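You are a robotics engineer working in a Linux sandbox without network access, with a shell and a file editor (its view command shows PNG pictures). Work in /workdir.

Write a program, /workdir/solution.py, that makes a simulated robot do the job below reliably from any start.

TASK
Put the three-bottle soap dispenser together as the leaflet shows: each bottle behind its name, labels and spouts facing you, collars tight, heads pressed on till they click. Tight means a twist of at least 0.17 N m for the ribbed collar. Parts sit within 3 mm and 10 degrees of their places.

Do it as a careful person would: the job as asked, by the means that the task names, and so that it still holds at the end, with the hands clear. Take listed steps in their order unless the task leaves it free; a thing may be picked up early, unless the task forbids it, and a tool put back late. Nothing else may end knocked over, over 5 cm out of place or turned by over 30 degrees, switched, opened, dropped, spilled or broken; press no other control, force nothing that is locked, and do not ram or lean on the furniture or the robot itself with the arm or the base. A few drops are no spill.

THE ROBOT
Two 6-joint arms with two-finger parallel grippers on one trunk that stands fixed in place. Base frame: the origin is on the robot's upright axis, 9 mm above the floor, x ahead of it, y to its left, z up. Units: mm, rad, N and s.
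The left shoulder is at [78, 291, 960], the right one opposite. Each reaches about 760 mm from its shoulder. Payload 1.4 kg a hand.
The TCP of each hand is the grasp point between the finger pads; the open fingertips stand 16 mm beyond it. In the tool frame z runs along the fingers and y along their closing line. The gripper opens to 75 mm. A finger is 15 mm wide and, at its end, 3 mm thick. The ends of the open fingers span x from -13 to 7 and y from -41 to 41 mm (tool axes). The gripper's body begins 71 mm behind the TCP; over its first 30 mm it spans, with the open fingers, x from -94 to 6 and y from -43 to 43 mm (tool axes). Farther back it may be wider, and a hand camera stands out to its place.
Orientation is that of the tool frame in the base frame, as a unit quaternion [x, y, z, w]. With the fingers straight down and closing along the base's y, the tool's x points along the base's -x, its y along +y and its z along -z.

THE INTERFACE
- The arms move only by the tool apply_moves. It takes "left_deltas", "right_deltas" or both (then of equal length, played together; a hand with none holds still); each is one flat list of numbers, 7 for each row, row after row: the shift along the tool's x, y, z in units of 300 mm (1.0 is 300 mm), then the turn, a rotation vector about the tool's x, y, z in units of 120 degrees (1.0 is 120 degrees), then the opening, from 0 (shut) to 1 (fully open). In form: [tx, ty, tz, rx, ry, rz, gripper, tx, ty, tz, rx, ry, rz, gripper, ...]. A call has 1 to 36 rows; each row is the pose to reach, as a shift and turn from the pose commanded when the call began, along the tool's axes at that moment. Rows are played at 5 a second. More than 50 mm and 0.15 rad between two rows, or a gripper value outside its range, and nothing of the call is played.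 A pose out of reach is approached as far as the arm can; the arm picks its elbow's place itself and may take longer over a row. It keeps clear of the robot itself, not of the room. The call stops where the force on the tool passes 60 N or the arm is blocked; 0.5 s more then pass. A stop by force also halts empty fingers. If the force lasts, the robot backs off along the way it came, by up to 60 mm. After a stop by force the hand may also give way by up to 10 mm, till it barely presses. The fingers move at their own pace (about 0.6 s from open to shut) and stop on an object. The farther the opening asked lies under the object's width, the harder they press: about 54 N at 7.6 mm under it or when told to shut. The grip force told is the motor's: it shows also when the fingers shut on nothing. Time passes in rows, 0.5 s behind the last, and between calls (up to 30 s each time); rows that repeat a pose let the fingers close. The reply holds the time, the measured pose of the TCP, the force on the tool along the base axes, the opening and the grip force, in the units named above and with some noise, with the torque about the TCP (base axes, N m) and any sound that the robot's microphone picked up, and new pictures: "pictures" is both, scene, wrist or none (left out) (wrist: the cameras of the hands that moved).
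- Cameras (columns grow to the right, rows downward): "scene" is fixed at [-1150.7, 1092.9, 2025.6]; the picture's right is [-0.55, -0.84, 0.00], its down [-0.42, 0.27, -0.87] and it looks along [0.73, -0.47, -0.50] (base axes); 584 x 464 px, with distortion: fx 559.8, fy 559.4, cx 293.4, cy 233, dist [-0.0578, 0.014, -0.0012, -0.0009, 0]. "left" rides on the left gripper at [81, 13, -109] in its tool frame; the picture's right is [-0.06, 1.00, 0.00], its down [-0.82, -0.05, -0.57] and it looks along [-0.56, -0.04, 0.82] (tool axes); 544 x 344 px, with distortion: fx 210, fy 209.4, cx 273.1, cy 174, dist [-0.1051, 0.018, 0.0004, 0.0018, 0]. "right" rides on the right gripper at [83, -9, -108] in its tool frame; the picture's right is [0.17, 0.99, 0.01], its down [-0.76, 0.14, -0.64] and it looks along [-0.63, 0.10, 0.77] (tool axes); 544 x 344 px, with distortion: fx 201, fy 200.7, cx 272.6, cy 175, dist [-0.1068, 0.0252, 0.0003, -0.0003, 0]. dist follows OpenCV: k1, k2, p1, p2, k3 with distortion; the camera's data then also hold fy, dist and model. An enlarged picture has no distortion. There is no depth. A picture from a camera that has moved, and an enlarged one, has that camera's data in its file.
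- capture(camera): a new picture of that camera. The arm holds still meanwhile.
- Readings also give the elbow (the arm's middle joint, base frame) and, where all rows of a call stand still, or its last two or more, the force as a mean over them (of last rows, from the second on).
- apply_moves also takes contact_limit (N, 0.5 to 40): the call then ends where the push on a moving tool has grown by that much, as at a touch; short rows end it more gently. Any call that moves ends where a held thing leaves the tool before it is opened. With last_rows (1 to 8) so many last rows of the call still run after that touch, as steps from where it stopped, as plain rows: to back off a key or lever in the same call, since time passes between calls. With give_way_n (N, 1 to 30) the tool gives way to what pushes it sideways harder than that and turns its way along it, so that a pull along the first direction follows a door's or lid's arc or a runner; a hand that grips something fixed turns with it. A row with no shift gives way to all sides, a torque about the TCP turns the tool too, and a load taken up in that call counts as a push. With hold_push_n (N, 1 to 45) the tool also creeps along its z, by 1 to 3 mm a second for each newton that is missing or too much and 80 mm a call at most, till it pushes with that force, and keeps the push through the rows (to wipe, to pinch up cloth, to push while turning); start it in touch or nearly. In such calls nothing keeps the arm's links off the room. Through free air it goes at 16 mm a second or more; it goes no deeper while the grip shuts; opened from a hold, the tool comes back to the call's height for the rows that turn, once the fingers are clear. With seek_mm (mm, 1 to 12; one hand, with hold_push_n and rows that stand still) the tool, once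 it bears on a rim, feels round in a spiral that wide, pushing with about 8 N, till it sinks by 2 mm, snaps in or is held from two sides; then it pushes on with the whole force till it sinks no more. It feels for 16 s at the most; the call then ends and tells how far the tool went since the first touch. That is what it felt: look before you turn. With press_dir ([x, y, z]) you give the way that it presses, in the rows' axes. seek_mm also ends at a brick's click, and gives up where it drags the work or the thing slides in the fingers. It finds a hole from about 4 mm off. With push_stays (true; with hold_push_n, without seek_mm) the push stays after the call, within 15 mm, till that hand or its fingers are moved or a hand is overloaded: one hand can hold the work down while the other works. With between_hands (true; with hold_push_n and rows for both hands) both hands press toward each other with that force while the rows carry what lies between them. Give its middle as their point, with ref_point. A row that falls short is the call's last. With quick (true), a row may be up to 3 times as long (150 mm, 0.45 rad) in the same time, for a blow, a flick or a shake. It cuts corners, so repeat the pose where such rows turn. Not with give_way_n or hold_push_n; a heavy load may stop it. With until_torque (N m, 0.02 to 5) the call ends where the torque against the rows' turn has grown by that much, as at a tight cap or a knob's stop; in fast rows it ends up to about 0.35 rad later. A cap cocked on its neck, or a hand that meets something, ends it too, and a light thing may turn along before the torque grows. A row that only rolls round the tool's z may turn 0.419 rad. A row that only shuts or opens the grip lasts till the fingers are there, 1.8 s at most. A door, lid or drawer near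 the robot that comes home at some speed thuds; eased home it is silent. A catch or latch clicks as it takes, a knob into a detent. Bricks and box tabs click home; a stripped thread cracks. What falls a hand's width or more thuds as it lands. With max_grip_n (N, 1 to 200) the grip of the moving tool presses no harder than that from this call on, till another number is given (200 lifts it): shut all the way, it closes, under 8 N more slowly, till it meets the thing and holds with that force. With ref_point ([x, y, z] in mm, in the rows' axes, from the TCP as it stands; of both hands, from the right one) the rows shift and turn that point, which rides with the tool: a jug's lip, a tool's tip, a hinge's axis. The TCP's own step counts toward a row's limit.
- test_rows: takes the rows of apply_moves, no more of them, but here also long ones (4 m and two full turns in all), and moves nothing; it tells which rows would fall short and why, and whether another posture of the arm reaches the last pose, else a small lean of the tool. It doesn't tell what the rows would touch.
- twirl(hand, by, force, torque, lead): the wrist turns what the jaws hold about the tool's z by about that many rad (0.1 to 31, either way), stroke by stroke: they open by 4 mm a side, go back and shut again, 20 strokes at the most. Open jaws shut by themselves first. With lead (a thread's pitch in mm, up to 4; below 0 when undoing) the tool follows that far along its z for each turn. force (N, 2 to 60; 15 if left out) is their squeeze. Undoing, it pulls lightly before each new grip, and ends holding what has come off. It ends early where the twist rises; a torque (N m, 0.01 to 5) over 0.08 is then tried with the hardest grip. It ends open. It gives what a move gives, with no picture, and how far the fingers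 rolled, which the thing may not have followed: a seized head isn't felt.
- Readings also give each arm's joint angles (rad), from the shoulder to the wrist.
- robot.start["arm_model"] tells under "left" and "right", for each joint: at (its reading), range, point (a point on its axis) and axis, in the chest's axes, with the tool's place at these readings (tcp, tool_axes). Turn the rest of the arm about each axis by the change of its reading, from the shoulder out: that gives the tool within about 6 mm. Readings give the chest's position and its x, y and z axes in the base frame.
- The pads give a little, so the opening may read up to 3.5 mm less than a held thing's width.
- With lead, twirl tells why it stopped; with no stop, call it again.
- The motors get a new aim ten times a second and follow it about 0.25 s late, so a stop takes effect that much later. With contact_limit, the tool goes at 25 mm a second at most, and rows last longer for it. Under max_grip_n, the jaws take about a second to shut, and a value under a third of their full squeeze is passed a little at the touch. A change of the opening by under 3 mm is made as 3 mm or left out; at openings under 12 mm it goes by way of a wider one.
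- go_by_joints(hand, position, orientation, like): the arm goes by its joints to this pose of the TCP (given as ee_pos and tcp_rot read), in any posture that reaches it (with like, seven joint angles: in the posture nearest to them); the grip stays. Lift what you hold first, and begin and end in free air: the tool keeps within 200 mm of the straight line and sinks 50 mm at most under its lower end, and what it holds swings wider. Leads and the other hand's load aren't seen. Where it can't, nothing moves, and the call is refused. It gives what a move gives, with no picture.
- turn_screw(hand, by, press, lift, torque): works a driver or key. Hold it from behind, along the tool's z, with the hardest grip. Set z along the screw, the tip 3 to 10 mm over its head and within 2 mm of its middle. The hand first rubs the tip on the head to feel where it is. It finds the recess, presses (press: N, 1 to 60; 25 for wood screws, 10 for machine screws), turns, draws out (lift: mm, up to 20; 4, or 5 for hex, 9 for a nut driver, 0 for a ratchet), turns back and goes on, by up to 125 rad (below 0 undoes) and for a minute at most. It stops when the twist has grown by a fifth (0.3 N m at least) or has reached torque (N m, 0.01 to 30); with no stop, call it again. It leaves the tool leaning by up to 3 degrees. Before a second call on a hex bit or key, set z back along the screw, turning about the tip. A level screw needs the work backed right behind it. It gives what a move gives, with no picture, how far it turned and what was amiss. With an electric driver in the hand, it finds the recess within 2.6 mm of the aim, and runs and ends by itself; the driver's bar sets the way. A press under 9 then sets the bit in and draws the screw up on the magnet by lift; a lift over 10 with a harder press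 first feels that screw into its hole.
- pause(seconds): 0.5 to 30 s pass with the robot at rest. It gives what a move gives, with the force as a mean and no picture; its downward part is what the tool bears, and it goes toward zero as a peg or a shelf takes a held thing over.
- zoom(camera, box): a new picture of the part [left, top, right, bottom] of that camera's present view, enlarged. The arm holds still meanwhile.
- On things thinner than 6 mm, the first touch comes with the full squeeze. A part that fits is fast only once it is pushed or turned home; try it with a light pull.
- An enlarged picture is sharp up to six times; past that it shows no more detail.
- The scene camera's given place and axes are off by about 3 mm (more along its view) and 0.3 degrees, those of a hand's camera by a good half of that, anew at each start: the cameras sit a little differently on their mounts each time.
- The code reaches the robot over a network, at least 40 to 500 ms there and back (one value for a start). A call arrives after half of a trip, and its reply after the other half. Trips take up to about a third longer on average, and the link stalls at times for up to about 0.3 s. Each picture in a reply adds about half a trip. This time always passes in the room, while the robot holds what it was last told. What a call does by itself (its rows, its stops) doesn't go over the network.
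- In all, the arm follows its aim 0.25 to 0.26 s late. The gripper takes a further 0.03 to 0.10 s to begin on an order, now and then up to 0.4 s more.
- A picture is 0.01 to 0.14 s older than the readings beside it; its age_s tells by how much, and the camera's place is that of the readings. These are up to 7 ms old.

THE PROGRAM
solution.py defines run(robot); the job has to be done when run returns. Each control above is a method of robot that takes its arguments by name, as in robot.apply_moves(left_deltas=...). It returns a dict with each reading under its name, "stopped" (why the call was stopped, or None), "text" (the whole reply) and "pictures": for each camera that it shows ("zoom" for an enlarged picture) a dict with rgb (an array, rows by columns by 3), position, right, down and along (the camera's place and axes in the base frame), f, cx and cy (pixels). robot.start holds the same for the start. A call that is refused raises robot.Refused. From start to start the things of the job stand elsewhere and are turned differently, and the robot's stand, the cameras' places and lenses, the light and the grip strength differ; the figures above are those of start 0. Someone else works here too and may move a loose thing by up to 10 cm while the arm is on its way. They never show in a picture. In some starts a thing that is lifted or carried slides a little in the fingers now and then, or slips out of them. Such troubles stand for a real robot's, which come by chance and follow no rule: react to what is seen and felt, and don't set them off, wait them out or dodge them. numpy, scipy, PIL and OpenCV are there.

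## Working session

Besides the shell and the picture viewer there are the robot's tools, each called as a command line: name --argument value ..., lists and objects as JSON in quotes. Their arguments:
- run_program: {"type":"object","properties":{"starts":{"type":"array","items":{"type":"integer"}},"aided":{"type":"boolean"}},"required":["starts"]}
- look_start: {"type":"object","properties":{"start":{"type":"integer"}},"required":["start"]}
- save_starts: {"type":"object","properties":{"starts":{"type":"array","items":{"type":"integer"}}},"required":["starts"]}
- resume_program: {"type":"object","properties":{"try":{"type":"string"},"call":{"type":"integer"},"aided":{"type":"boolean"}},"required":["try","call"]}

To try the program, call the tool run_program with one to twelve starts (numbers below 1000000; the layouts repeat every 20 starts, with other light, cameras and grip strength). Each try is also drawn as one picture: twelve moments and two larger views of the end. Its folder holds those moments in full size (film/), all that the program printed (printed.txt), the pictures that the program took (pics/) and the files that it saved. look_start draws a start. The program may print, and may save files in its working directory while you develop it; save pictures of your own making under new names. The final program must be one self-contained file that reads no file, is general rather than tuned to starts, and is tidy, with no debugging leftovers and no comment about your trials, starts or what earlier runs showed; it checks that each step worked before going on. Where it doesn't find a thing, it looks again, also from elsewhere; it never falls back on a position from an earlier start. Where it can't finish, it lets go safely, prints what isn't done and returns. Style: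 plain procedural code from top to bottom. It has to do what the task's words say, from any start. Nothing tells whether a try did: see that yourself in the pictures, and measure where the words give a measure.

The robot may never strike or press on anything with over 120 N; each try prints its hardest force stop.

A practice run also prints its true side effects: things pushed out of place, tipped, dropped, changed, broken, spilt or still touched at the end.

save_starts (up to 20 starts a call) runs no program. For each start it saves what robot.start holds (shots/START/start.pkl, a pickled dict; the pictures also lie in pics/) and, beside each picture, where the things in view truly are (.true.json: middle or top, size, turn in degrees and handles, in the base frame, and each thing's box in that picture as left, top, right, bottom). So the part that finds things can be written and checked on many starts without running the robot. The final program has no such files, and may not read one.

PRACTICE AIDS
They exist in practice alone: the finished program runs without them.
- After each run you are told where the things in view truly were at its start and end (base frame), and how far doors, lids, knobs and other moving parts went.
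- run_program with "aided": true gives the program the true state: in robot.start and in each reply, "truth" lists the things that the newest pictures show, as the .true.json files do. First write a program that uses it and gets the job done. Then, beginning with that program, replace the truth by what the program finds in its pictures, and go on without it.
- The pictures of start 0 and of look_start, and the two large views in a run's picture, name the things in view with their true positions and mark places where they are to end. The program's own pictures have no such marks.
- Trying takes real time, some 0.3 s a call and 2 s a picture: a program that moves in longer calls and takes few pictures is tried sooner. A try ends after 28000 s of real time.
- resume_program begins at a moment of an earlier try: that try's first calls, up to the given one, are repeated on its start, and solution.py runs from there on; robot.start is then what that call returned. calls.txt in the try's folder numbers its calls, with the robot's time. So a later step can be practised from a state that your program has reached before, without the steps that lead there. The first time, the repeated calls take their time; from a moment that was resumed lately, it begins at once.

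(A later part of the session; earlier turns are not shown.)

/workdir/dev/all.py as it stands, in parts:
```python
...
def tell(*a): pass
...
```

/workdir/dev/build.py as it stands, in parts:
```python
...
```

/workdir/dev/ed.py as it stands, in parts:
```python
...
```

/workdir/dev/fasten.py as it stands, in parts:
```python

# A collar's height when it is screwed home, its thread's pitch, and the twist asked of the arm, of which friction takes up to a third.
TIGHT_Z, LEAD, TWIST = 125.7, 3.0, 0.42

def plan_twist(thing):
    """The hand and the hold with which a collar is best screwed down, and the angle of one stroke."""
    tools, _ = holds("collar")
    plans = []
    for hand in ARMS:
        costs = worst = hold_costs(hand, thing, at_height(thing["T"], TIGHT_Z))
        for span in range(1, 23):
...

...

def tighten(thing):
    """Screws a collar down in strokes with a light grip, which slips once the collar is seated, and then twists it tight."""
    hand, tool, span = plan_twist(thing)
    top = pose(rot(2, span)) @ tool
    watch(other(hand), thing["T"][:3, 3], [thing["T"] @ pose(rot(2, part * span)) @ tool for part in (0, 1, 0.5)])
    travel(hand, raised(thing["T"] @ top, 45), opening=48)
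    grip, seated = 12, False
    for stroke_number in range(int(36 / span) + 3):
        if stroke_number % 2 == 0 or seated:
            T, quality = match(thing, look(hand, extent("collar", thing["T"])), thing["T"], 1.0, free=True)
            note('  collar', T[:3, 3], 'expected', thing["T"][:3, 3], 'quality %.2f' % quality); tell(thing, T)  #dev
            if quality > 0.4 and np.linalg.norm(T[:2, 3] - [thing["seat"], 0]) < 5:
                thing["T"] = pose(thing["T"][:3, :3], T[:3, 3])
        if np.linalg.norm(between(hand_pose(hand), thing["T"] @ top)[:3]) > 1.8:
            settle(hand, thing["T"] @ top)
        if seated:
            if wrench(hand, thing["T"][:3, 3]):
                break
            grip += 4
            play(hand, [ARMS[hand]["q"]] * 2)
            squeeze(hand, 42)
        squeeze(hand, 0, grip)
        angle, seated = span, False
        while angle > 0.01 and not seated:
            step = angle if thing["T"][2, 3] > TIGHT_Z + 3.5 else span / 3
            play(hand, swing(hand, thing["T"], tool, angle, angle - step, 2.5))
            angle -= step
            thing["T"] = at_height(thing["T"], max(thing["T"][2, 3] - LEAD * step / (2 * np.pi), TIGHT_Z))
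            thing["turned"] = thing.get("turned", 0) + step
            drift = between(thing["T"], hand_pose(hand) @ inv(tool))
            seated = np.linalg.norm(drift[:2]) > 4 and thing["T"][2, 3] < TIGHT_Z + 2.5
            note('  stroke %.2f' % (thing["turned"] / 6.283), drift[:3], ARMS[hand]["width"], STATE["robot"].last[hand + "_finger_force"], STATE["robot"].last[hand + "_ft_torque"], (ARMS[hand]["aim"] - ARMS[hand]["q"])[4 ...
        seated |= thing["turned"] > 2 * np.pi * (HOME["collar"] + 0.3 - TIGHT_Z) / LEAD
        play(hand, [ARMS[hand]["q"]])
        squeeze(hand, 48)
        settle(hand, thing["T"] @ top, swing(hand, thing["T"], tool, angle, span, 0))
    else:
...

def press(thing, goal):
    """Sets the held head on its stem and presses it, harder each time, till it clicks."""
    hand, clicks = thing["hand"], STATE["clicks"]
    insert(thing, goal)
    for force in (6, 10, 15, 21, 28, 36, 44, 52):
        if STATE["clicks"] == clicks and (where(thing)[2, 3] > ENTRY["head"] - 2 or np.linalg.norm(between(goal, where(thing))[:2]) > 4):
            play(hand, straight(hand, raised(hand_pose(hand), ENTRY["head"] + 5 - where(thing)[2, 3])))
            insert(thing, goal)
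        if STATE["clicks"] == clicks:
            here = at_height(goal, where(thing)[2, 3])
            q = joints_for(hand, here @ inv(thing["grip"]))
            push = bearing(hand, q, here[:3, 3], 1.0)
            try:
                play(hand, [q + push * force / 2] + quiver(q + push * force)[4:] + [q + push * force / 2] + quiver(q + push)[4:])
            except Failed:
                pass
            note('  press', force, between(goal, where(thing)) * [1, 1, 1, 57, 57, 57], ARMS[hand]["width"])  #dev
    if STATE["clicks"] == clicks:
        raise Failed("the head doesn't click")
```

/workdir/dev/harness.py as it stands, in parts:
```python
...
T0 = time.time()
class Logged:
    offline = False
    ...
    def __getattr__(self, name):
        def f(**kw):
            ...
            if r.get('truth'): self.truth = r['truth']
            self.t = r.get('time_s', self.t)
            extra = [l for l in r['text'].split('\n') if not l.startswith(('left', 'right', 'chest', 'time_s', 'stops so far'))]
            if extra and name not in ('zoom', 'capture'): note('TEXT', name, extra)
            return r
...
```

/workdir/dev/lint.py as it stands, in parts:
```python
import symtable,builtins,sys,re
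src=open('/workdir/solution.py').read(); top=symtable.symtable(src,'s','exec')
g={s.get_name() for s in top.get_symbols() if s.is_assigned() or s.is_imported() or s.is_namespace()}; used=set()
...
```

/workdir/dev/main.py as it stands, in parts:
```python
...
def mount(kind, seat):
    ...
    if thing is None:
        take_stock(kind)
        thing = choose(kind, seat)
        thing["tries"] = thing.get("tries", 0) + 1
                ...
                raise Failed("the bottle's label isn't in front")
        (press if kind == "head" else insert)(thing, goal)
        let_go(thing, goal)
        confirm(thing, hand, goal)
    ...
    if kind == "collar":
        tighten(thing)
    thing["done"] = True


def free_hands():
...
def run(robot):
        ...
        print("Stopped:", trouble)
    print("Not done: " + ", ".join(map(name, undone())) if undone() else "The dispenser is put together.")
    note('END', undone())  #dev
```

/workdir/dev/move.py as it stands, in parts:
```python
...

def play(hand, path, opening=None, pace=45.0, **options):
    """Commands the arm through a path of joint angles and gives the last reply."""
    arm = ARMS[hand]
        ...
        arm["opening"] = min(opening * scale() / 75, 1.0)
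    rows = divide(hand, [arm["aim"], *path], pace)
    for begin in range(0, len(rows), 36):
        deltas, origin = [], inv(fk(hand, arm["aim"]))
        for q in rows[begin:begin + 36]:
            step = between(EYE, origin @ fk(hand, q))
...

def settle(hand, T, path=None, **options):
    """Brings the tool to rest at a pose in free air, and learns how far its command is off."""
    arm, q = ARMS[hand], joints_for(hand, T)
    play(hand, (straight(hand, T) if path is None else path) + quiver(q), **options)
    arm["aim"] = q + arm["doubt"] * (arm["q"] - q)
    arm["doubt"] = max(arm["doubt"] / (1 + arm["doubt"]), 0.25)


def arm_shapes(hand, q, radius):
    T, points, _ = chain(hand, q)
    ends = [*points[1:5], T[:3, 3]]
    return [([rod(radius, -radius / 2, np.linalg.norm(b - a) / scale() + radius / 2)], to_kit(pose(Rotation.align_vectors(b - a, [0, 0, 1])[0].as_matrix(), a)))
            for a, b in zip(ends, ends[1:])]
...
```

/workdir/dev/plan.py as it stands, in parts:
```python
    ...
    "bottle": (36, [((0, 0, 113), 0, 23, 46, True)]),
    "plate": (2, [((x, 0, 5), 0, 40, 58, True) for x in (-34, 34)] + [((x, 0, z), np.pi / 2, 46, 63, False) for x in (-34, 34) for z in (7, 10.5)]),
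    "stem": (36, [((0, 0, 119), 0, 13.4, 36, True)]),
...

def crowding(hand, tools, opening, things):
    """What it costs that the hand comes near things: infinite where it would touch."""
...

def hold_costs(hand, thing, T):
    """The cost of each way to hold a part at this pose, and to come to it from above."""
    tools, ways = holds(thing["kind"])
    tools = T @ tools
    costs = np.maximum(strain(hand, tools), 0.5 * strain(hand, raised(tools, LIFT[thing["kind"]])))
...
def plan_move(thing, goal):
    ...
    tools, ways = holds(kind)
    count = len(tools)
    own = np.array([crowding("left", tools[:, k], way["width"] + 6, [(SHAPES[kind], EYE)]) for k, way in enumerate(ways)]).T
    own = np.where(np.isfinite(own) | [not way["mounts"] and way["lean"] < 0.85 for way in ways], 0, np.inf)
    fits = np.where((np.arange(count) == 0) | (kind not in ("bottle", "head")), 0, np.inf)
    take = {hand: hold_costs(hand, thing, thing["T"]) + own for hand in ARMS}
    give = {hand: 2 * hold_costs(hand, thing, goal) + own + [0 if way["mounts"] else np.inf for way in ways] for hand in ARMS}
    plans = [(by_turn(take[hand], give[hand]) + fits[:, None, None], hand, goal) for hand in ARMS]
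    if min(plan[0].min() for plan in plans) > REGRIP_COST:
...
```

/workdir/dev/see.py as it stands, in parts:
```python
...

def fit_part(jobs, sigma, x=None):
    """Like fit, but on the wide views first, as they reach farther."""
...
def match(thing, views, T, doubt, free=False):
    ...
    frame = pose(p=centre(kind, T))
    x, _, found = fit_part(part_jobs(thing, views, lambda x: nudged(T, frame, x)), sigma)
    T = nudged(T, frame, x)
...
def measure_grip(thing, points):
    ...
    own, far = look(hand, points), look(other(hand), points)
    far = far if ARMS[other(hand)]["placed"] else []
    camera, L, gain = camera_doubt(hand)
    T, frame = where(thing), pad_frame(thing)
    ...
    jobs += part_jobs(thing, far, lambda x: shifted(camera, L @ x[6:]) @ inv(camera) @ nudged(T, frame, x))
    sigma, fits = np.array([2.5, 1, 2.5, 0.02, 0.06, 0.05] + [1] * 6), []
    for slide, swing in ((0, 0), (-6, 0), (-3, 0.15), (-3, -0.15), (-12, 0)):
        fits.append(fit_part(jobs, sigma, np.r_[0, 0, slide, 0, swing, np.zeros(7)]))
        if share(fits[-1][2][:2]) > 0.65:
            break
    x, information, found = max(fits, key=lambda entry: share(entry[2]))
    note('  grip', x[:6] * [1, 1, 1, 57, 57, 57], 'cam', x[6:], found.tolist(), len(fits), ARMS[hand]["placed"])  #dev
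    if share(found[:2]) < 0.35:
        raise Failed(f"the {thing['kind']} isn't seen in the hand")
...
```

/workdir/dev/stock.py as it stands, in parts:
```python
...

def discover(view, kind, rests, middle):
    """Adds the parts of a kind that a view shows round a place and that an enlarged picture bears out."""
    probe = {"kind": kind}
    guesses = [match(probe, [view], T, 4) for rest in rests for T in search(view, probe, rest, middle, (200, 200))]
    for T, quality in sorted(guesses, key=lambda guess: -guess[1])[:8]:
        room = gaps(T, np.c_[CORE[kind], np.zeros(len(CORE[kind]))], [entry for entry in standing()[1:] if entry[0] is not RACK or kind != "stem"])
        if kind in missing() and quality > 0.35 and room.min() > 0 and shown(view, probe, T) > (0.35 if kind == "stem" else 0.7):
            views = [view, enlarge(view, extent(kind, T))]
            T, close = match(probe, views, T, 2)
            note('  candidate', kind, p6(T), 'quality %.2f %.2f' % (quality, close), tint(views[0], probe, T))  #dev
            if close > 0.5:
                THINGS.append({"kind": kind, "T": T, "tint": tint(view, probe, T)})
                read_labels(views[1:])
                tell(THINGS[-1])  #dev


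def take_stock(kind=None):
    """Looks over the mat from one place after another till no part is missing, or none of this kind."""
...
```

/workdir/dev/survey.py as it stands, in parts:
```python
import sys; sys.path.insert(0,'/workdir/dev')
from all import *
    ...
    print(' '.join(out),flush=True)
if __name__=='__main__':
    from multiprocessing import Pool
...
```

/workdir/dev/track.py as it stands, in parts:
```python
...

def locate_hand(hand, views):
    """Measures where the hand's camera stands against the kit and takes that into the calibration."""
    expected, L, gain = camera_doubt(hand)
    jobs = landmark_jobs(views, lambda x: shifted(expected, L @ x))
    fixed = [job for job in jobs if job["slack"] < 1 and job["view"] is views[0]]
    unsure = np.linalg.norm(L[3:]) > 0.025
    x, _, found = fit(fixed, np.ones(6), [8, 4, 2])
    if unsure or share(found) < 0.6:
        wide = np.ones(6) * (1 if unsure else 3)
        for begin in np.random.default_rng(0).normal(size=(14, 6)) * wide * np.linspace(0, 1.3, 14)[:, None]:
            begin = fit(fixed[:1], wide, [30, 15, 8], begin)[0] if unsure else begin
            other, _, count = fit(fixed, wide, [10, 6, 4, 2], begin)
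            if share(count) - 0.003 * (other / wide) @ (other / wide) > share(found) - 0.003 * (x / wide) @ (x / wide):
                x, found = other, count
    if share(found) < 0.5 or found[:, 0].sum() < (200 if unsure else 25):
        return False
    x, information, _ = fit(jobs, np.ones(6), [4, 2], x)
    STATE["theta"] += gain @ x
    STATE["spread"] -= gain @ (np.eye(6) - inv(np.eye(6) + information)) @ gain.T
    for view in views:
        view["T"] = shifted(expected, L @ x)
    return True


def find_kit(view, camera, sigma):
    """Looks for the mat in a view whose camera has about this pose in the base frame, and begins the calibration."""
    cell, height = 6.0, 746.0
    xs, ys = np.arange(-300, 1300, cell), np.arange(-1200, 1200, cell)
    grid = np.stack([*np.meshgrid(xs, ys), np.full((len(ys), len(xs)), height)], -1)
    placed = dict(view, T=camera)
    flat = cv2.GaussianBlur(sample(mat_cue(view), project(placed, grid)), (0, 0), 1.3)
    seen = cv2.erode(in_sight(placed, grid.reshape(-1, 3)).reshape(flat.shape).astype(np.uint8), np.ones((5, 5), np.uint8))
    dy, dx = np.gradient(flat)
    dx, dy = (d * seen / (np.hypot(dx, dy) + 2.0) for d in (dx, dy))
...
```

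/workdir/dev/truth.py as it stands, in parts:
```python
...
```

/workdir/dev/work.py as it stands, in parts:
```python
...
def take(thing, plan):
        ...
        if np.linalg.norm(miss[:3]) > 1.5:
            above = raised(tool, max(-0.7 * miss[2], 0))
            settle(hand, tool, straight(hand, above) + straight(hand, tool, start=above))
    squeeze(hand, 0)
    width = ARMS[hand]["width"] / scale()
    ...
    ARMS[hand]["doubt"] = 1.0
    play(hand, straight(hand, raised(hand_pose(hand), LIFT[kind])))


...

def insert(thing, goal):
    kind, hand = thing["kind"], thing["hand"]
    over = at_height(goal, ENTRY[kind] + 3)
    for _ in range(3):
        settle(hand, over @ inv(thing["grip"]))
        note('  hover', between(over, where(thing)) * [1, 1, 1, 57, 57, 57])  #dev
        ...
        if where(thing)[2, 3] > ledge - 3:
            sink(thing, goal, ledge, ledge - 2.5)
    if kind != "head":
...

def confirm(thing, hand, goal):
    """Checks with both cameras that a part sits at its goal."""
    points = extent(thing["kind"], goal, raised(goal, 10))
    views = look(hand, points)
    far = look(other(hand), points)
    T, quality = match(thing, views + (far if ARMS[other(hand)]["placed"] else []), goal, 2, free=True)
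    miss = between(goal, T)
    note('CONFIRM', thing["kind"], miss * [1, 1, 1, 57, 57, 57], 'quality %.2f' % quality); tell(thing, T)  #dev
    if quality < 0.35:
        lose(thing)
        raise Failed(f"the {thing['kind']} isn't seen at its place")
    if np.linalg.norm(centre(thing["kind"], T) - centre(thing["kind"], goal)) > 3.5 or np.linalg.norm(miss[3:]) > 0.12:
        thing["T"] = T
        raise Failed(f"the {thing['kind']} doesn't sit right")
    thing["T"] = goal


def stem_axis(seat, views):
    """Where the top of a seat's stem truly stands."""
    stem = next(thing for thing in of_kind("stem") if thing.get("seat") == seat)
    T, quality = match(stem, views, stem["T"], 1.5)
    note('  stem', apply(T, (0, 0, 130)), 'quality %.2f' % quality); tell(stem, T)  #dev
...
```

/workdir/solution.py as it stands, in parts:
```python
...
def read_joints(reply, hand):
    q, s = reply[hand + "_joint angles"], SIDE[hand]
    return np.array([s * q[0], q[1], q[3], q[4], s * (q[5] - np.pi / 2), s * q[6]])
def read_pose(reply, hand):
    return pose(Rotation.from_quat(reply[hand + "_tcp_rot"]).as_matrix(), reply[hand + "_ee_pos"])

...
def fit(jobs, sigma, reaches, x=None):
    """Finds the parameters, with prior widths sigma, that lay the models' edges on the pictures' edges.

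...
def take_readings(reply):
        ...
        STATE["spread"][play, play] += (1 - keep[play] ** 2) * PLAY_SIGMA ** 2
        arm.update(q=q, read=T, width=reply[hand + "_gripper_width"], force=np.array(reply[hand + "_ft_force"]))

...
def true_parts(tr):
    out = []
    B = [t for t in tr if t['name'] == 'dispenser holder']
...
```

```bash
cd /workdir && cp -r dev dev_014 && cat > tmp/edit1.py <<'E'
import sys; sys.path.insert(0,'/workdir/dev')
from ed import *
# plan
sub('plan','np.pi / 2, 46, 63, False','np.pi / 2, 42, 63, False')
func('plan','holds','''
def holds(kind, deeper=0):
    """All ways to hold a part: the tool's poses in its frame, by turn and by way, and for each way its data."""
    count, ways = HOLDS[kind]
    ways = [{"tool": pose(facing(heading, lean), point) @ pose(p=([0, 0, deeper] - PAD) / scale()), "lean": lean, "width": width, "opening": opening, "mounts": mounts}
            for point, heading, width, opening, mounts in ways for lean in LEANS]
    turns = np.array([pose(rot(2, 2 * np.pi * k / count)) for k in range(count)])
    return turns[:, None] @ np.array([way["tool"] for way in ways]), ways
''')
sub('plan','def hold_costs(hand, thing, T):','def hold_costs(hand, thing, T, deeper=0):')
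sub('plan','''    tools, ways = holds(thing["kind"])
    tools = T @ tools''','''    tools, ways = holds(thing["kind"], deeper)
    tools = T @ tools''')
sub('plan','''    plans = [(by_turn(take[hand], give[hand]) + fits''','''    if kind == "head":
        give = {hand: give[hand] + (wrist_lever(hand, goal @ tools) / 70) ** 2 for hand in ARMS}
    plans = [(by_turn(take[hand], give[hand]) + fits''')
sub('plan','''def crowding(''','''def wrist_lever(hand, tools):
    """How far the fingers stand out from under the wrist, whose joints are the softest."""
    q = joints_for(hand, tools)
    outward = np.stack([np.cos(q[..., 0]), np.sin(q[..., 0])], -1)
    return np.linalg.norm(tools[..., :2, :3] @ (PAD - WRIST) + LINK * np.sin(q[..., 1:4].sum(-1))[..., None] * outward, axis=-1)


def crowding(''')
# move
sub('move','def play(hand, path, opening=None, pace=45.0, **options):\n    """Commands the arm through a path of joint angles and gives the last reply."""','def play(hand, path, opening=None, burst=36, **options):\n    """Commands the arm through a path of joint angles, so many rows a call, and gives the last reply."""')
sub('move','rows = divide(hand, [arm["aim"], *path], pace)\n    for begin in range(0, len(rows), 36):','rows = divide(hand, [arm["aim"], *path], 45)\n    for begin in range(0, len(rows), burst):')
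sub('move','rows[begin:begin + 36]','rows[begin:begin + burst]')
func('move','settle','''
def settle(hand, T, path=None, **options):
    """Brings the tool to rest at a pose in free air, rising first or sinking last, and learns how far its command is off."""
    arm, q = ARMS[hand], joints_for(hand, T)
    if path is None:
        rise = 0.7 * (T - hand_pose(hand))[2, 3]
        corner = raised(hand_pose(hand) if rise > 0 else T, abs(rise))
        path = straight(hand, corner) + straight(hand, T, start=corner)
    play(hand, path + quiver(q), **options)
    arm["aim"] = q + arm["doubt"] * (arm["q"] - q)
    arm["doubt"] = max(arm["doubt"] / (1 + arm["doubt"]), 0.25)
''')
# track
func('track','locate_hand','''
def locate_hand(hand, views):
    """Measures where the hand's camera stands against the kit and takes that into the calibration."""
    expected, L, gain = camera_doubt(hand)
    jobs = landmark_jobs(views, lambda x: shifted(expected, L @ x))
    fixed = [job for job in jobs if job["slack"] < 1 and job["view"] is views[0]]
    unsure = np.linalg.norm(L[3:]) > 0.025
    x, _, found = fit(fixed, np.ones(6), [8, 4, 2])
    if unsure or share(found) < 0.6:
        wide = np.ones(6) * (1 if unsure else 3)
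        for begin in np.random.default_rng(0).normal(size=(14, 6)) * wide * np.linspace(0, 1.3, 14)[:, None]:
            begin = fit(fixed[:1], wide, [30, 15, 8], begin)[0] if unsure else begin
            other, _, count = fit(fixed, wide, [10, 6, 4, 2], begin)
            if share(count) - 0.003 * (other / wide) @ (other / wide) > share(found) - 0.003 * (x / wide) @ (x / wide):
                x, found = other, count
    evidence = (share(found) - 0.4) * found[:, 1].sum()
    if share(found) < 0.5 or evidence < (60 if unsure else 8):
        note('  UNPLACED', hand, found.sum(0), unsure)  #dev
        return False
    if x @ x > 30 and evidence > 60:
        note('  SURPRISE', hand, x, L @ x, found.sum(0))  #dev
        # The arm can't be that far off: the kit may have been pushed.
        camera = shifted(expected, L @ x)
        STATE["spread"][:4, :4] += np.diag([8, 8, 0, 0.02]) ** 2
        expected, L, gain = camera_doubt(hand)
        x = np.linalg.solve(L, between(expected, camera))
    x, information, _ = fit(jobs, np.ones(6), [4, 2], x)
    STATE["theta"] += gain @ x
    STATE["spread"] -= gain @ (np.eye(6) - inv(np.eye(6) + information)) @ gain.T
    for view in views:
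        view["T"] = shifted(expected, L @ x)
    return True
''')
# see
func('see','fit_part','''
def fit_part(jobs, sigma, starts):
    """Like fit, from the best of some starts, and on the wide views first, as they reach farther."""
    wide = [job for job in jobs if job["view"].get("dist") is not None]
    camera, T = wide[0]["poses"](np.zeros(len(sigma)))
    pixels = max(sigma[:3]) * wide[0]["view"]["f"] / np.linalg.norm(camera[:3, 3] - T[:3, 3])
    fits = [fit(wide, sigma, [reach for reach in (16, 8, 4) if reach < 2.5 * pixels] + [3, 2], np.r_[x, np.zeros(len(sigma) - 6)]) for x in starts]
    if len(wide) < len(jobs):
        fits = [fit(jobs, sigma, [8, 4, 2], x) for x, _, _ in fits]
    return max(fits, key=lambda entry: share(entry[2]) - 0.002 * np.sum((entry[0] / sigma) ** 2))


def turned_starts(kind):
    """A head's fit may catch on the wrong edge of its spout, so it is begun at several turns."""
    return [(0, 0, 0, 0, 0, yaw) for yaw in ((0, -0.25, 0.25) if kind == "head" else (0,))]
''')
sub('see','x, _, found = fit_part(part_jobs(thing, views, lambda x: nudged(T, frame, x)), sigma)','x, _, found = fit_part(part_jobs(thing, views, lambda x: nudged(T, frame, x)), sigma, turned_starts(kind)[:None if views[1:] else 1])')
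sub('see','''    sigma, fits = np.array([2.5, 1, 2.5, 0.02, 0.06, 0.05] + [1] * 6), []
    for slide, swing in ((0, 0), (-6, 0), (-3, 0.15), (-3, -0.15), (-12, 0)):
        fits.append(fit_part(jobs, sigma, np.r_[0, 0, slide, 0, swing, np.zeros(7)]))
        if share(fits[-1][2][:2]) > 0.65:
            break
    x, information, found = max(fits, key=lambda entry: share(entry[2]))
    note('  grip', x[:6] * [1, 1, 1, 57, 57, 57], 'cam', x[6:], found.tolist(), len(fits), ARMS[hand]["placed"])  #dev
''','''    sigma = np.array([2.5, 1, 2.5, 0.02, 0.06, 0.05] + [1] * 6)
    slides = [(ahead, 0, -down, 0, swing, 0) for ahead, down, swing in ((0, 6, 0), (0, 3, 0.15), (0, 3, -0.15), (0, 12, 0), (5, 0, 0), (-5, 0, 0))]
    x, information, found = fit_part(jobs, sigma, turned_starts(thing["kind"]))
    if share(found[:2]) < 0.7:
        x, information, found = fit_part(jobs, sigma, [x[:6]] + slides)
    note('  grip', x[:6] * [1, 1, 1, 57, 57, 57], 'cam', x[6:], found.tolist(), ARMS[hand]["placed"], round(ARMS[hand]["width"] / scale(), 1))  #dev
''')
sub('see','''    far = far if ARMS[other(hand)]["placed"] else []
''','''    if not any(arm["placed"] for arm in ARMS.values()):
        raise Failed("the holder isn't seen where it was")
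    far = far if ARMS[other(hand)]["placed"] else []
''')
# stock
func('stock','discover','''
def discover(view, kind, rests, middle):
    """Adds the parts of a kind that a view shows round a place and that an enlarged picture bears out."""
    probe = {"kind": kind}
    guesses = [match(probe, [view], T, 4) for rest in rests for T in search(view, probe, rest, middle, (200, 200))]
    for T, quality in sorted(guesses, key=lambda guess: -guess[1])[:8]:
        inside = np.vstack([CORE[kind], 0.7 * extent(kind, EYE) + 0.3 * centre(kind, EYE)])
        room = gaps(T, np.c_[inside, np.zeros(len(inside))], [entry for entry in standing()[1:] if entry[0] is not RACK or kind != "stem"])
        if kind in missing() and quality > 0.35 and room.min() > 0 and shown(view, probe, T) > (0.35 if kind == "stem" else 0.7):
            views = [view, enlarge(view, extent(kind, T))]
            T, close = match(probe, views, T, 2)
            note('  candidate', kind, p6(T), 'quality %.2f %.2f' % (quality, close), tint(views[0], probe, T))  #dev
            if close > (0.62 if kind in ("bottle", "plate") else 0.5):
                THINGS.append({"kind": kind, "T": T, "tint": tint(view, probe, T)})
                read_labels(views[1:])
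                tell(THINGS[-1])  #dev
''')
func('stock','take_stock','''
def take_stock(lost=None):
    """Looks where it has looked least, and first round the place of a lost part, till no part is missing."""
    grid = np.array([(x, y, z) for x in range(-510, 511, 30) for y in range(-240, 181, 30) for z in (10.0, 120.0)])
    need = np.where((np.abs(grid[:, :2]) < MAT[0]["high"][:2]).all(1) & (np.abs(grid[:, 0]) > 140), 1.0, 0.1)
    if lost is not None:
        need = 0.03 + np.exp(-np.sum((grid[:, :2] - lost) ** 2, 1) / 130 ** 2)
    near = np.exp(-np.sum((grid[:, None, :2] - grid[:, :2]) ** 2, -1) / 110 ** 2)
    for number in range(14):
        if not missing():
            return
        best, side = (near @ need).argmax(), STATE["dice"].normal(0, 0.15 * number, 2)
        spot = grid[best, :2]
        view = inspect(np.array([*spot, 40.0]), lambda eyes: unit(eyes) @ [*side, -3])
        need *= 1 - 0.5 * near[best]
        if view:
            for kind in missing():
                discover(view, kind, RESTS[kind][:1 if lost is None and number < 4 else None], spot)
            need[in_sight(view, grid, standing()) & (np.abs(grid[:, :2] - spot) < 180).all(1)] *= 0.15
''')
# work
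sub('work','''            above = raised(tool, max(-0.7 * miss[2], 0))
            settle(hand, tool, straight(hand, above) + straight(hand, tool, start=above))
''','''            settle(hand, tool)
''')
sub('work','''    play(hand, straight(hand, raised(hand_pose(hand), LIFT[kind])))
''','''    # A leaning hand draws back as it pulls upward, which would wedge a part in its seat.
    start = pose(p=2.5 * tool[:3, 2] * [1, 1, 0]) @ hand_pose(hand)
    play(hand, straight(hand, raised(start, LIFT[kind]), start=start))
''')
func('work','sink','''
def shove(thing, goal, most):
    """Presses the held part down harder and harder, up to a force or till it clicks, and eases off."""
    hand, here, clicks = thing["hand"], at_height(goal, where(thing)[2, 3]), STATE["clicks"]
    q = joints_for(hand, here @ inv(thing["grip"]))
    push = bearing(hand, q, here[:3, 3], 1.0)
    try:
        for force in range(8, most + 1, 7):
            play(hand, quiver(q + force * push)[4:], burst=7)
            note('  press', force, between(goal, where(thing)) * [1, 1, 1, 57, 57, 57], ARMS[hand]["width"], ARMS[hand]["force"])  #dev
            if STATE["clicks"] > clicks or here[2, 3] - where(thing)[2, 3] > 14 + 0.8 * force:
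                break
        play(hand, [q + force * push / 2] + quiver(q + push)[4:], burst=7)
    except Failed as trouble:
        print("While pressing:", trouble)
    thing["clicked"] = STATE["clicks"] > clicks
    note('  shoved', thing["clicked"], between(goal, where(thing)) * [1, 1, 1, 57, 57, 57], ARMS[hand]["width"])  #dev


def sink(thing, goal, ledge, passed):
    """Lowers the held part to a height and pushes it past another. Where it catches, it feels about or comes down anew."""
    hand, kind = thing["hand"], thing["kind"]
    for attempt in range(10):
        aim = at_height(pose(p=(*STATE["dice"].normal(0, 0.1 * attempt, 2), 0)) @ goal, ledge - 1.5)
        if attempt:
            settle(hand, at_height(aim, max(where(thing)[2, 3], ledge) + 3) @ inv(thing["grip"]))
            note('  hover', between(goal, where(thing)) * [1, 1, 1, 57, 57, 57])  #dev
        path = straight(hand, aim @ inv(thing["grip"]), max(1.5, (where(thing)[2, 3] - ledge) / 12))
        push = bearing(hand, path[-1], aim[:3, 3], 2.5)
        play(hand, path + [path[-1] + push * part for part in (0.3, 0.6, 1)])
        note('  down', ledge, between(at_height(goal, ledge), where(thing)) * [1, 1, 1, 57, 57, 57], ARMS[hand]["force"])  #dev
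        if where(thing)[2, 3] > passed:
            feel(thing, aim, 1.5 + attempt % 3)
            note('  felt', ledge, between(at_height(goal, ledge), where(thing)) * [1, 1, 1, 57, 57, 57], ARMS[hand]["force"])  #dev
        if kind == "head":
            shove(thing, goal, 22)
        *aside, height = centre(kind, where(thing)) - centre(kind, at_height(goal, passed))
        if thing.get("clicked") or (height < 0 and np.hypot(*aside) < 6 - 0.2 * height):
            return
        if attempt % 3 == 1:
            settle(hand, at_height(goal, max(where(thing)[2, 3], ledge) + 3) @ inv(thing["grip"]))
            measure_grip(thing, extent(kind, where(thing), goal))
    raise Failed(f"the {kind} doesn't go home")
''')
sub('work','''            sink(thing, goal, ledge, ledge - 2.5)''','''            sink(thing, goal, ledge, ledge - (3.2 if kind == "head" else 2.5))''')
func('work','confirm','''
def confirm(thing, hand, goal):
    """Checks with both cameras, and in doubt also from elsewhere, that a part sits at its goal."""
    kind = thing["kind"]
    points = extent(kind, goal, raised(goal, 10))
    views = [view for arm in (hand, other(hand)) for view in look(arm, points) if ARMS[arm]["placed"]]
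    for side in (0, -1, 1):
        if side or not views:
            view = inspect(centre(kind, goal), lambda eyes: unit(eyes) @ [2 * side, 2, 0])
            views = views[-2:] + ([view, enlarge(view, points)] if view else [])
        T, quality = match(thing, views, goal, 2, free=True) if views else (goal, 0)
        off = np.linalg.norm(centre(kind, T) - centre(kind, goal))
        note('CONFIRM', kind, between(goal, T) * [1, 1, 1, 57, 57, 57], 'quality %.2f' % quality); tell(thing, T)  #dev
        if quality > 0.35 and off < (4.5 if kind == "collar" else 3) and T[:3, 2] @ goal[:3, 2] > np.cos(0.12):
            thing["T"] = pose(rot(2, between(goal, T)[5]) @ goal[:3, :3], goal[:3, 3])
            return
    if quality < 0.35 and "seat" not in thing:
        lose(thing)
    thing["T"] = T
    raise Failed(f"the {kind} isn't seen in its place")
''')
# fasten
sub('fasten',"""# A collar's height when it is screwed home, its thread's pitch, and the twist asked of the arm, of which friction takes up to a third.
TIGHT_Z, LEAD, TWIST = 125.7, 3.0, 0.42""","""# A collar's height when it is screwed home, its thread's pitch, and the twist to be read, of which the joints' friction may be 0.2 N m.
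TIGHT_Z, LEAD, TWIST = 125.7, 3.0, 0.4""")
sub('fasten','tools, _ = holds("collar")','tools, _ = holds("collar", 4)')
sub('fasten','hold_costs(hand, thing, at_height(thing["T"], TIGHT_Z))','hold_costs(hand, thing, at_height(thing["T"], TIGHT_Z), 4)')
func('fasten','wrench','')
func('fasten','tighten','''
def tighten(thing):
    """Screws a collar down in strokes, with a grip that slips once it is tight, till the full twist is felt twice running."""
    hand, tool, span = plan_twist(thing)
    top = pose(rot(2, span)) @ tool
    watch(other(hand), thing["T"][:3, 3], [thing["T"] @ pose(rot(2, part * span)) @ tool for part in (0, 1, 0.5)])
    travel(hand, raised(thing["T"] @ top, 45), opening=48)
    grip, twists = 20, [0.0]
    for number in range(int(32 / span) + 3):
        if number % 2 == 0:
            T, quality = match(thing, look(hand, extent("collar", thing["T"])), thing["T"], 1.0, free=True)
            note('  collar', T[:3, 3], 'expected', thing["T"][:3, 3], 'quality %.2f' % quality); tell(thing, T)  #dev
            if quality > 0.4:
                seen = np.clip(T[:3, 3] - [thing["seat"], 0, 0], (-2, -2, TIGHT_Z), (2, 2, HOME["collar"])) + [thing["seat"], 0, 0]
                thing["T"] = pose(thing["T"][:3, :3], (thing["T"][:3, 3] + 2 * seen) / 3)
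        if np.linalg.norm(between(hand_pose(hand), thing["T"] @ top)[:3]) > 1.8:
            settle(hand, thing["T"] @ top)
        squeeze(hand, 0, grip)
        if not 28 < ARMS[hand]["width"] / scale() < 37:
            raise Failed("the collar isn't gripped")
        pieces = 1 if thing["T"][2, 3] > TIGHT_Z + 4.5 else int(np.ceil(span / 0.9))
        for angle in np.linspace(span, 0, pieces + 1)[1:]:
            twists.append(play(hand, swing(hand, thing["T"], tool, angle + span / pieces, angle, 2.5))[hand + "_ft_torque"][2])
            thing["T"] = at_height(thing["T"], max(thing["T"][2, 3] - LEAD * span / pieces / (2 * np.pi), TIGHT_Z))
            note('  stroke %.2f' % ((number * span + span - angle) / 6.283), between(thing["T"], hand_pose(hand) @ inv(tool))[:3], ARMS[hand]["width"], STATE["robot"].last[hand + "_finger_force"], STATE["robot"].last[hand + "_ft_torque"], ARMS[hand]["force"])  #dev
            if min(twists[-2:]) >= TWIST:
                thing.update(hand=hand, width=34)
                let_go(thing, thing["T"])
                confirm(thing, hand, at_height(thing["T"], TIGHT_Z))
                return
        if min(twists[-2:]) > 0.22 or number * span > 24:
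            grip = min(grip + 8, 44)
        play(hand, [ARMS[hand]["q"]] * 4, 48)
        settle(hand, thing["T"] @ top, swing(hand, thing["T"], tool, 0, span, 0))
    raise Failed("the collar doesn't get tight")
''')
func('fasten','press','''
def press(thing, goal):
    """Presses the held head onto its stem till it clicks."""
    for _ in range(3):
        if thing["clicked"]:
            return
        shove(thing, goal, 57)
    if not thing["clicked"]:
        raise Failed("the head doesn't click")


def aim_spout(thing):
    """Turns a head on its stem till its spout points to the front."""
    tools, _ = holds("head")
    for _ in range(4):
        goal = pose(p=thing["T"][:3, 3])
        yaw = between(goal, thing["T"])[5]
        if abs(yaw) < 0.1:
            return
        costs = {hand: hold_costs(hand, thing, thing["T"]) + hold_costs(hand, thing, goal) + own_costs("head") for hand in ARMS}
        hand = min(ARMS, key=lambda hand: costs[hand].min())
        tool = tools.reshape(-1, 4, 4)[costs[hand].argmin()]
        watch(other(hand), goal[:3, 3], [goal @ tool])
        travel(hand, raised(thing["T"] @ tool, 45), opening=44)
        look(hand)
        settle(hand, thing["T"] @ tool)
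        squeeze(hand, 0, 25)
        settle(hand, goal @ tool, swing(hand, goal, tool, yaw, 0, 0))
        thing.update(hand=hand, width=26)
        let_go(thing, goal)
        confirm(thing, hand, goal)
    raise Failed("the spout doesn't turn to the front")
''')
sub('plan','''    own = np.array([crowding("left", tools[:, k], way["width"] + 6, [(SHAPES[kind], EYE)]) for k, way in enumerate(ways)]).T
    own = np.where(np.isfinite(own) | [not way["mounts"] and way["lean"] < 0.85 for way in ways], 0, np.inf)
''','')
sub('plan','    count = len(tools)\n','    count, own = len(tools), own_costs(kind)\n')
sub('plan','''def hold_costs(''','''def own_costs(kind):
    """Infinite for each way to hold a part in which the part itself is in the hand's way."""
    tools, ways = holds(kind)
    costs = np.array([crowding("left", tools[:, k], way["width"] + 6, [(SHAPES[kind], EYE)]) for k, way in enumerate(ways)]).T
    return np.where(np.isfinite(costs) | [not way["mounts"] and way["lean"] < 0.85 for way in ways], 0, np.inf)


def hold_costs(''')
# main
sub('main','        take_stock(kind)\n','''        if kind in missing() or "lost" in STATE:
            take_stock(STATE.pop("lost", None))
''')
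sub('main','''        (press if kind == "head" else insert)(thing, goal)
        let_go''','''        insert(thing, goal)
        if kind == "head":
            press(thing, goal)
            thing["seat"] = seat
        let_go''')
sub('main','''        tighten(thing)
''','''        tighten(thing)
    if kind == "head":
        aim_spout(thing)
''')
sub('harness',"            self.t = r.get('time_s', self.t)\n","            self.t = r.get('time_s', self.t)\n            if time.time() - T0 > CAP * 60: note('TIME CAP'); raise TimeCap()\n")
sub('harness',"class Logged:","CAP = 78\nclass TimeCap(Exception): pass\nclass Logged:")
sub('main','''    print("Not done: "''','''    except TimeCap: pass  #dev
    print("Not done: "''')
E
python3 tmp/edit1.py && python3 dev/build.py fasten,harness,main && python3 dev/lint.py && time python3 dev/survey.py twist,head
```

```text
undefined CHECKPOINT in restore
unused: ['restore', 'run']
1680 lines, longest 265
0 [479. 121. 738.] t:L0.5/140 t:L0.1/200 t:L0.1/200 h:L0.7/3.1[98] h:L0.4/1.3[59] h:L0.3/1.0[34]
1 [498. -36. 754.] t:R0.5/140 t:R0.7/120 t:L0.7/120 h:R-0.0>R0.4/1.4[57] h:R0.5/2.6[84] h:R-0.0>L0.6/1.8[99]
2 [525.  66. 740.] t:R0.9/100 t:L0.7/130 t:L0.6/150 h:R0.6/3.3[106] h:R0.1>L0.5/1.9[80] h:R0.4>L0.4/1.4[60]
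4 [469.  80. 747.] t:L0.6/140 t:L0.4/150 t:L0.1/200 h:R0.5/3.0[82] h:R0.1>L0.4/1.0[56] h:R0.1>L0.3/0.8[34]
5 [458. 296. 745.] t:L0.1/200 t:L0.1/200 t:L0.1/200 h:L0.4/1.5[53] h:L0.3/0.7[34] h:L0.2/1.2[9]
3 [534.  64. 752.] t:R0.9/110 t:L0.7/110 t:L0.6/120 h:R0.6/3.8[107] h:R0.3>L0.6/2.0[100] h:R0.2>L0.5/1.6[81]
7 [471. 165. 748.] t:L0.4/150 t:L0.1/190 t:L0.1/200 h:R0.3>L0.4/1.1[58] h:R0.2>L0.3/0.8[33] h:L0.2/2.6[9]
6 [509. 103. 751.] t:R1.1/110 t:L0.7/140 t:L0.4/160 h:R0.2>L0.6/2.5[101] h:R0.3>L0.5/1.6[81] h:L0.5/1.9[80]
9 [345. 379. 754.] t:L0.1/210 t:L0.1/190 t:L0.1/200 h:L0.2/0.9[9] h:L0.2/1.6[8] h:L0.1/1.1[18]
10 [505.  88. 746.] t:L0.7/120 t:L0.6/140 t:L0.5/150 h:L0.8/3.5[136] h:L0.5/2.1[84] h:R-0.0>L0.4/1.2[60]
8 [532.  78. 743.] t:R1.0/120 t:L0.6/120 t:L0.6/130 h:R-0.0>L0.6/2.3[104] h:R0.1>L0.5/1.7[81] h:R0.1>L0.5/1.5[82]
11 [491.  53. 743.] t:R0.7/130 t:L0.6/140 t:L0.6/150 h:R0.5/2.9[84] h:L0.6/3.4[73] h:R0.1>L0.4/1.1[56]
12 [474.  63. 741.] t:R0.7/120 t:L0.5/160 t:L0.1/200 h:R0.5/2.5[84] h:L0.6/1.8[96] h:R-0.0>L0.4/0.9[56]
13 [485. 227. 743.] t:L0.4/160 t:L0.1/190 t:L0.1/200 h:R0.4>L0.4/1.2[59] h:L0.4/1.1[59] h:L0.3/0.6[34]
15 [514.  73. 743.] t:R0.8/120 t:L0.6/130 t:L0.7/150 h:R-0.0>L0.5/2.0[80] h:L0.5/1.8[84] h:L0.5/1.3[81]
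14 [518.  29. 747.] t:R0.7/120 t:L0.7/110 t:L0.6/140 h:R0.5/2.5[83] h:R0.1>L0.6/2.1[100] h:R0.4>L0.5/1.5[81]
17 [311. 425. 740.] t:L0.1/190 t:L0.1/190 t:L0.1/200 h:L0.3/1.4[20] h:L0.1/0.8[18] h:L0.1/1.2[19]
16 [508.   4. 738.] t:R0.6/140 t:L0.7/110 t:L0.6/120 h:R0.4/2.3[59] h:R0.5/3.2[84] h:L0.7/3.0[100]
18 [483.   8. 747.] t:R0.5/140 t:L0.6/120 t:L0.6/140 h:R0.4/2.6[59] h:R0.5/3.1[84] h:L0.6/2.1[88]
19 [481.  39. 756.] t:R0.6/130 t:L0.7/130 t:L0.5/150 h:R0.4/4.0[59] h:L0.7/3.4[127] h:R-0.0>L0.4/1.2[56]
real	1m22.796s
user	2m33.391s
sys	0m5.098s
```

```bash
cd /workdir && cat > dev/dry.py <<'E'
# kinematic dry run with a crude ray-cast renderer: catches logic errors only
import sys,pickle,time; sys.path.insert(0,'/workdir/dev')
import truth as TR, replay as RP
src=open('/workdir/solution.py').read(); exec(compile(src,'/workdir/solution.py','exec'))
COL=dict(bottle=[(0.05,-.15,-.25),(.5,.13,-.05),(-.3,.45,-.5)],plate=[(.45,-.12,.2)],stem=[(.5,.14,-.05)],collar=[(.55,.08,.05)],head=[(-.6,.12,0)])
MATC=np.array([85,100,105.])
def tc(t): return MATC*np.exp([t[0]+t[1],t[0],t[0]+t[2]])
class Dry:
    offline=True
    class Refused(Exception): pass
    def __init__(s,n,hook=None):
        st=TR.start(n); s.n=0; s.t=0; s.hook=hook; s.truth=None; s.st=st; g=np.random.default_rng(n)
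        b=[t for t in TR.things(n) if t['name']=='dispenser holder'][0]
        s.th=np.array([*b['centre'][:2],b['foot_top_z'][0],np.radians(b['yaw']),.97])
        s.q={h:read_joints(st,h) for h in SIDE}; s.w={h:75. for h in SIDE}; s.mount={h:inv(fk(h,s.q[h]))@camera_pose(st['pictures'][h]) for h in SIDE}
        s.W=[dict(kind='bottle',T=pose(rot(2,g.uniform(0,6.3)),(x,-70,0)),c=tc(c)) for x,c in zip((-200,-290,-390),COL['bottle'])]
        s.W+=[dict(kind='plate',T=pose(rot(2,g.uniform(-.3,.3)),(-288,113,12)))]+[dict(kind='stem',T=pose(p=(x,111,5))) for x in (349,301,252)]
        s.W+=[dict(kind='collar',T=pose(p=(x,g.uniform(-40,15),0))) for x in (385,300,215)]+[dict(kind='head',T=pose(rot(2,g.uniform(0,6.3)),(x,g.uniform(-130,-90),0))) for x in (395,290,225)]
        s.tq=0; s.start=s.last=s.reply(); s.start['pictures']={c:s.render(c) for c in ('scene','left','right')}
    def tool(s,h): return to_kit(fk(h,s.q[h]),s.th)
    def reply(s,text='',stopped=None):
        r=dict(text=text,stopped=stopped,pictures={},time_s=s.t)
        for h,q in s.q.items():
            T=fk(h,q); k=SIDE[h]
            r.update({h+'_joint angles':[k*q[0],q[1],0,q[2],q[3],k*q[4]+np.pi/2,k*q[5]],h+'_ee_pos':list(T[:3,3]),h+'_tcp_rot':list(Rotation.from_matrix(T[:3,:3]).as_quat()),h+'_gripper_width':s.w[h],h+'_ft_force':[0,0,0.],h+'_ft_torque':[0,0,s.tq],h+'_finger_force':0})
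        s.last=r; return r
    def render(s,c,box=None):
        p={k:v for k,v in s.st['pictures'][c].items()}; H,W=p['rgb'].shape[:2]; C=camera_pose(p) if c=='scene' else fk(c,s.q[c])@s.mount[c]
        if box:
            K=np.array([[p['f'],0,p['cx']],[0,p['fy'],p['cy']],[0,0,1]]); u=cv2.undistortPoints(np.array([[[(box[0]+box[2])/2,(box[1]+box[3])/2]]]),K,np.array(p['dist']))[0,0]
            C=C@pose(Rotation.align_vectors([*u,1],[0,0,1])[0].as_matrix()); f=p['f']*W/(box[2]-box[0]); p.update(f=f,fy=f,cx=W/2,cy=H/2,dist=None)
        K=np.array([[p['f'],0,p['cx']],[0,p['fy'],p['cy']],[0,0,1]]); px=np.stack(np.meshgrid(np.arange(W),np.arange(H)),-1).astype(np.float32)
        u=cv2.undistortPoints(px.reshape(-1,1,2),K,None if p['dist'] is None else np.array(p['dist'])).reshape(H,W,2)
        Ck=to_kit(C,s.th); rays=np.concatenate([u,np.ones((H,W,1))],-1)@Ck[:3,:3].T; depth=np.full((H,W),1e9); im=np.full((H,W,3),120.)
        p.update(position=C[:3,3],right=C[:3,0],down=C[:3,1],along=C[:3,2])
        L=[([box(-700,700,-300,400,-50,-8)],EYE,(220,170,90)),(MAT,EYE,MATC),(HOLDER[:-3],EYE,(200,200,195)),(RACK,EYE,(170,170,170))]+[([dict(x,low=x['low']-[0,.3,0])],EYE,tc(COL['bottle'][k])) for k,x in zip((2,1,0),HOLDER[-3:])]
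        for t in s.W:
            L.append((SHAPES[t['kind']],t['T'],t.get('c',tc(COL[t['kind']][0]))))
            if t['kind']=='bottle': L.append(([box(-14,14,-25.2,-24,70,74)],t['T'],(20,20,20)))
        for shapes,T,col in L:
            e=apply(inv(T),Ck[:3,3])
            for sh in shapes:
                lo,hi=sh['low'],sh['high']; cc=np.array(col,float)
                if sh['kind']=='hole': lo=lo-[0,0,.5]; hi=hi+[0,0,.05]; cc=cc*.45
                P=apply(inv(Ck)@T,[(x,y,z) for x in (lo[0],hi[0]) for y in (lo[1],hi[1]) for z in (lo[2],hi[2])]); sl=np.s_[:,:]
                if P[:,2].max()<0: continue
                if P[:,2].min()>10 and (hi-lo).max()<140:
                    U=to_pixels(p,P); a=np.clip(U.min(0)-12,0,[W,H]).astype(int); b=np.clip(U.max(0)+12,0,[W,H]).astype(int); sl=np.s_[a[1]:b[1],a[0]:b[0]]
                    if (b<=a).any(): continue
                r=rays[sl]@T[:3,:3]+1e-9; a,b=(lo-e)/r,(hi-e)/r; m=np.minimum(a,b); en,le=m.max(-1),np.maximum(a,b).min(-1); shade=np.array([.7,.82,1])[m.argmax(-1)]
                if sh['kind']!='box':
                    o=e[:2]-(lo+hi)[:2]/2; sq=(r[...,:2]**2).sum(-1); ne=-(r[...,:2]@o)/sq; hf=np.sqrt(np.maximum(ne**2-(o@o-hi[1]**2)/sq,0))
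                    shade=np.where(ne-hf>en,.8,shade); en,le=np.maximum(en,ne-hf),np.minimum(le,ne+hf)
                hit=(en<le)&(en>0)&(en<depth[sl]); depth[sl][hit]=en[hit]; im[sl][hit]=shade[hit][:,None]*cc
        p['rgb']=np.clip(cv2.GaussianBlur(im,(0,0),.7),0,255).astype(np.uint8); return p
    def capture(s,camera): s.n+=1; r=s.reply(); r['pictures']={camera:s.render(camera)}; return r
    def zoom(s,camera,box): s.n+=1; r=s.reply(); r['pictures']={'zoom':s.render(camera,box)}; return r
    def apply_moves(s,max_grip_n=None,**kw):
        s.n+=1; (key,d),=kw.items(); h=key.split('_')[0]; d=np.reshape(d,(-1,7)); T0=fk(h,s.q[h]); text=''; assert len(d)<=36; last=EYE; s.t+=.7+.2*len(d); s.tq=0
        for row in d:
            D=pose(expm(row[3:6]*np.radians(120)),row[:3]*300); st=between(last,D); last=D
            assert np.linalg.norm(st[:3])<50 and np.linalg.norm(st[3:])<.15 and 0<=row[6]<=1,st
            q0=s.q[h]; s.q[h]=ik(h,T0@D); held=[t for t in s.W if t.get('hand')==h]
            for t in held:
                if row[6]*75>s.w[h]+1: del t['hand']; held=[]; continue
                N=s.tool(h)@t['grip']; on=abs(N[1,3])<6 and abs(N[0,3])<80; z={'collar':136.3}.get(t['kind'],HOME[t['kind']]) if on else -1
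                if t.get('thread'):
                    a=between(t['T'],N)[5]; t['T']=raised(t['T']@pose(rot(2,a)),a*3/6.283); s.tq=.6*(t['T'][2,3]<125.7); t['T'][2,3]=max(t['T'][2,3],125.5); continue
                if N[2,3]<z and N[2,2]>.9:
                    if t['kind']=='head' and on and N[2,3]<z-90: text='heard: snap'
                    N[2,3]=z; th=STATE['theta'].copy(); STATE['theta'][:5]=s.th; s.q[h]=ik(h,to_base(N@inv(t['grip']))) if t['T'][2,3]>z+.01 else q0; STATE['theta']=th; N=s.tool(h)@t['grip']
                elif t['kind']=='head' and abs(t['T'][2,3]-158)<.1 and N[2,3]<158:
                    s.q[h]=q0; text='heard: snap' if N[2,3]<70 else text; N=t['T']
                t['T']=N
            if not held:
                w0=s.w[h]; s.w[h]=row[6]*75
                for t in s.W:
                    if t['kind']=='collar' and abs(t['T'][2,3]-136.3)<1: t['thread']=True
                    y=np.linspace(-w0/2,w0/2,200)/s.th[4]; P=apply(inv(t['T'])@s.tool(h),PAD/s.th[4]+y[:,None]*[0,1,0]); ins=gaps(EYE,np.c_[P,0*y],[(SHAPES[t['kind']],EYE)])<(1e-6 if t['kind']!='plate' else 5)
                    if ins.any() and row[6]==0: t.update(hand=h,grip=inv(s.tool(h))@t['T']); s.w[h]=np.ptp(y[ins])*s.th[4] if t['kind']!='plate' else 39; break
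            if s.hook and (why:=s.hook(s,h)): return s.reply(stopped=why)
        return s.reply(text)
def dry(n,hook=None):
    global Logged,CAP
    Logged=lambda r:r; r=Dry(n,hook); run(r)
    for t in r.W: print(t['kind'],p6(t['T']))
    return r
if __name__=='__main__': dry(int(sys.argv[1]))
E
sed -i 's/def render(s,c,box=None):/def render(s,c,bx=None):/; s/        if box:/        if bx:/; s/(box\[0\]+box\[2\])\/2,(box\[1\]+box\[3\])\/2/(bx[0]+bx[2])\/2,(bx[1]+bx[3])\/2/; s/(box\[2\]-box\[0\])/(bx[2]-bx[0])/' dev/dry.py
time timeout 570 python3 -u dev/dry.py 1 > tmp/dry1.txt 2>&1; tail -40 tmp/dry1.txt | cut -c1-200; grep -E "inspect|TROUBLE|CHECKP" tmp/dry1.txt | cut -c1-120
```

```text
Traceback (most recent call last):
  File "/workdir/dev/dry.py", line 88, in <module>
    if __name__=='__main__': dry(int(sys.argv[1]))
                             ~~~^^^^^^^^^^^^^^^^^^
  File "/workdir/dev/dry.py", line 85, in dry
    Logged=lambda r:r; r=Dry(n,hook); run(r)
                         ~~~^^^^^^^^
  File "/workdir/dev/dry.py", line 13, in __init__
    b=[t for t in TR.things(n) if t['name']=='dispenser holder'][0]
      ~~~~~~~~~~~~~~~~~~~~~~~~~~~~~~~~~~~~~~~~~~~~~~~~~~~~~~~~~~^^^
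IndexError: list index out of range
real	0m0.313s
user	0m0.468s
sys	0m0.029s
```

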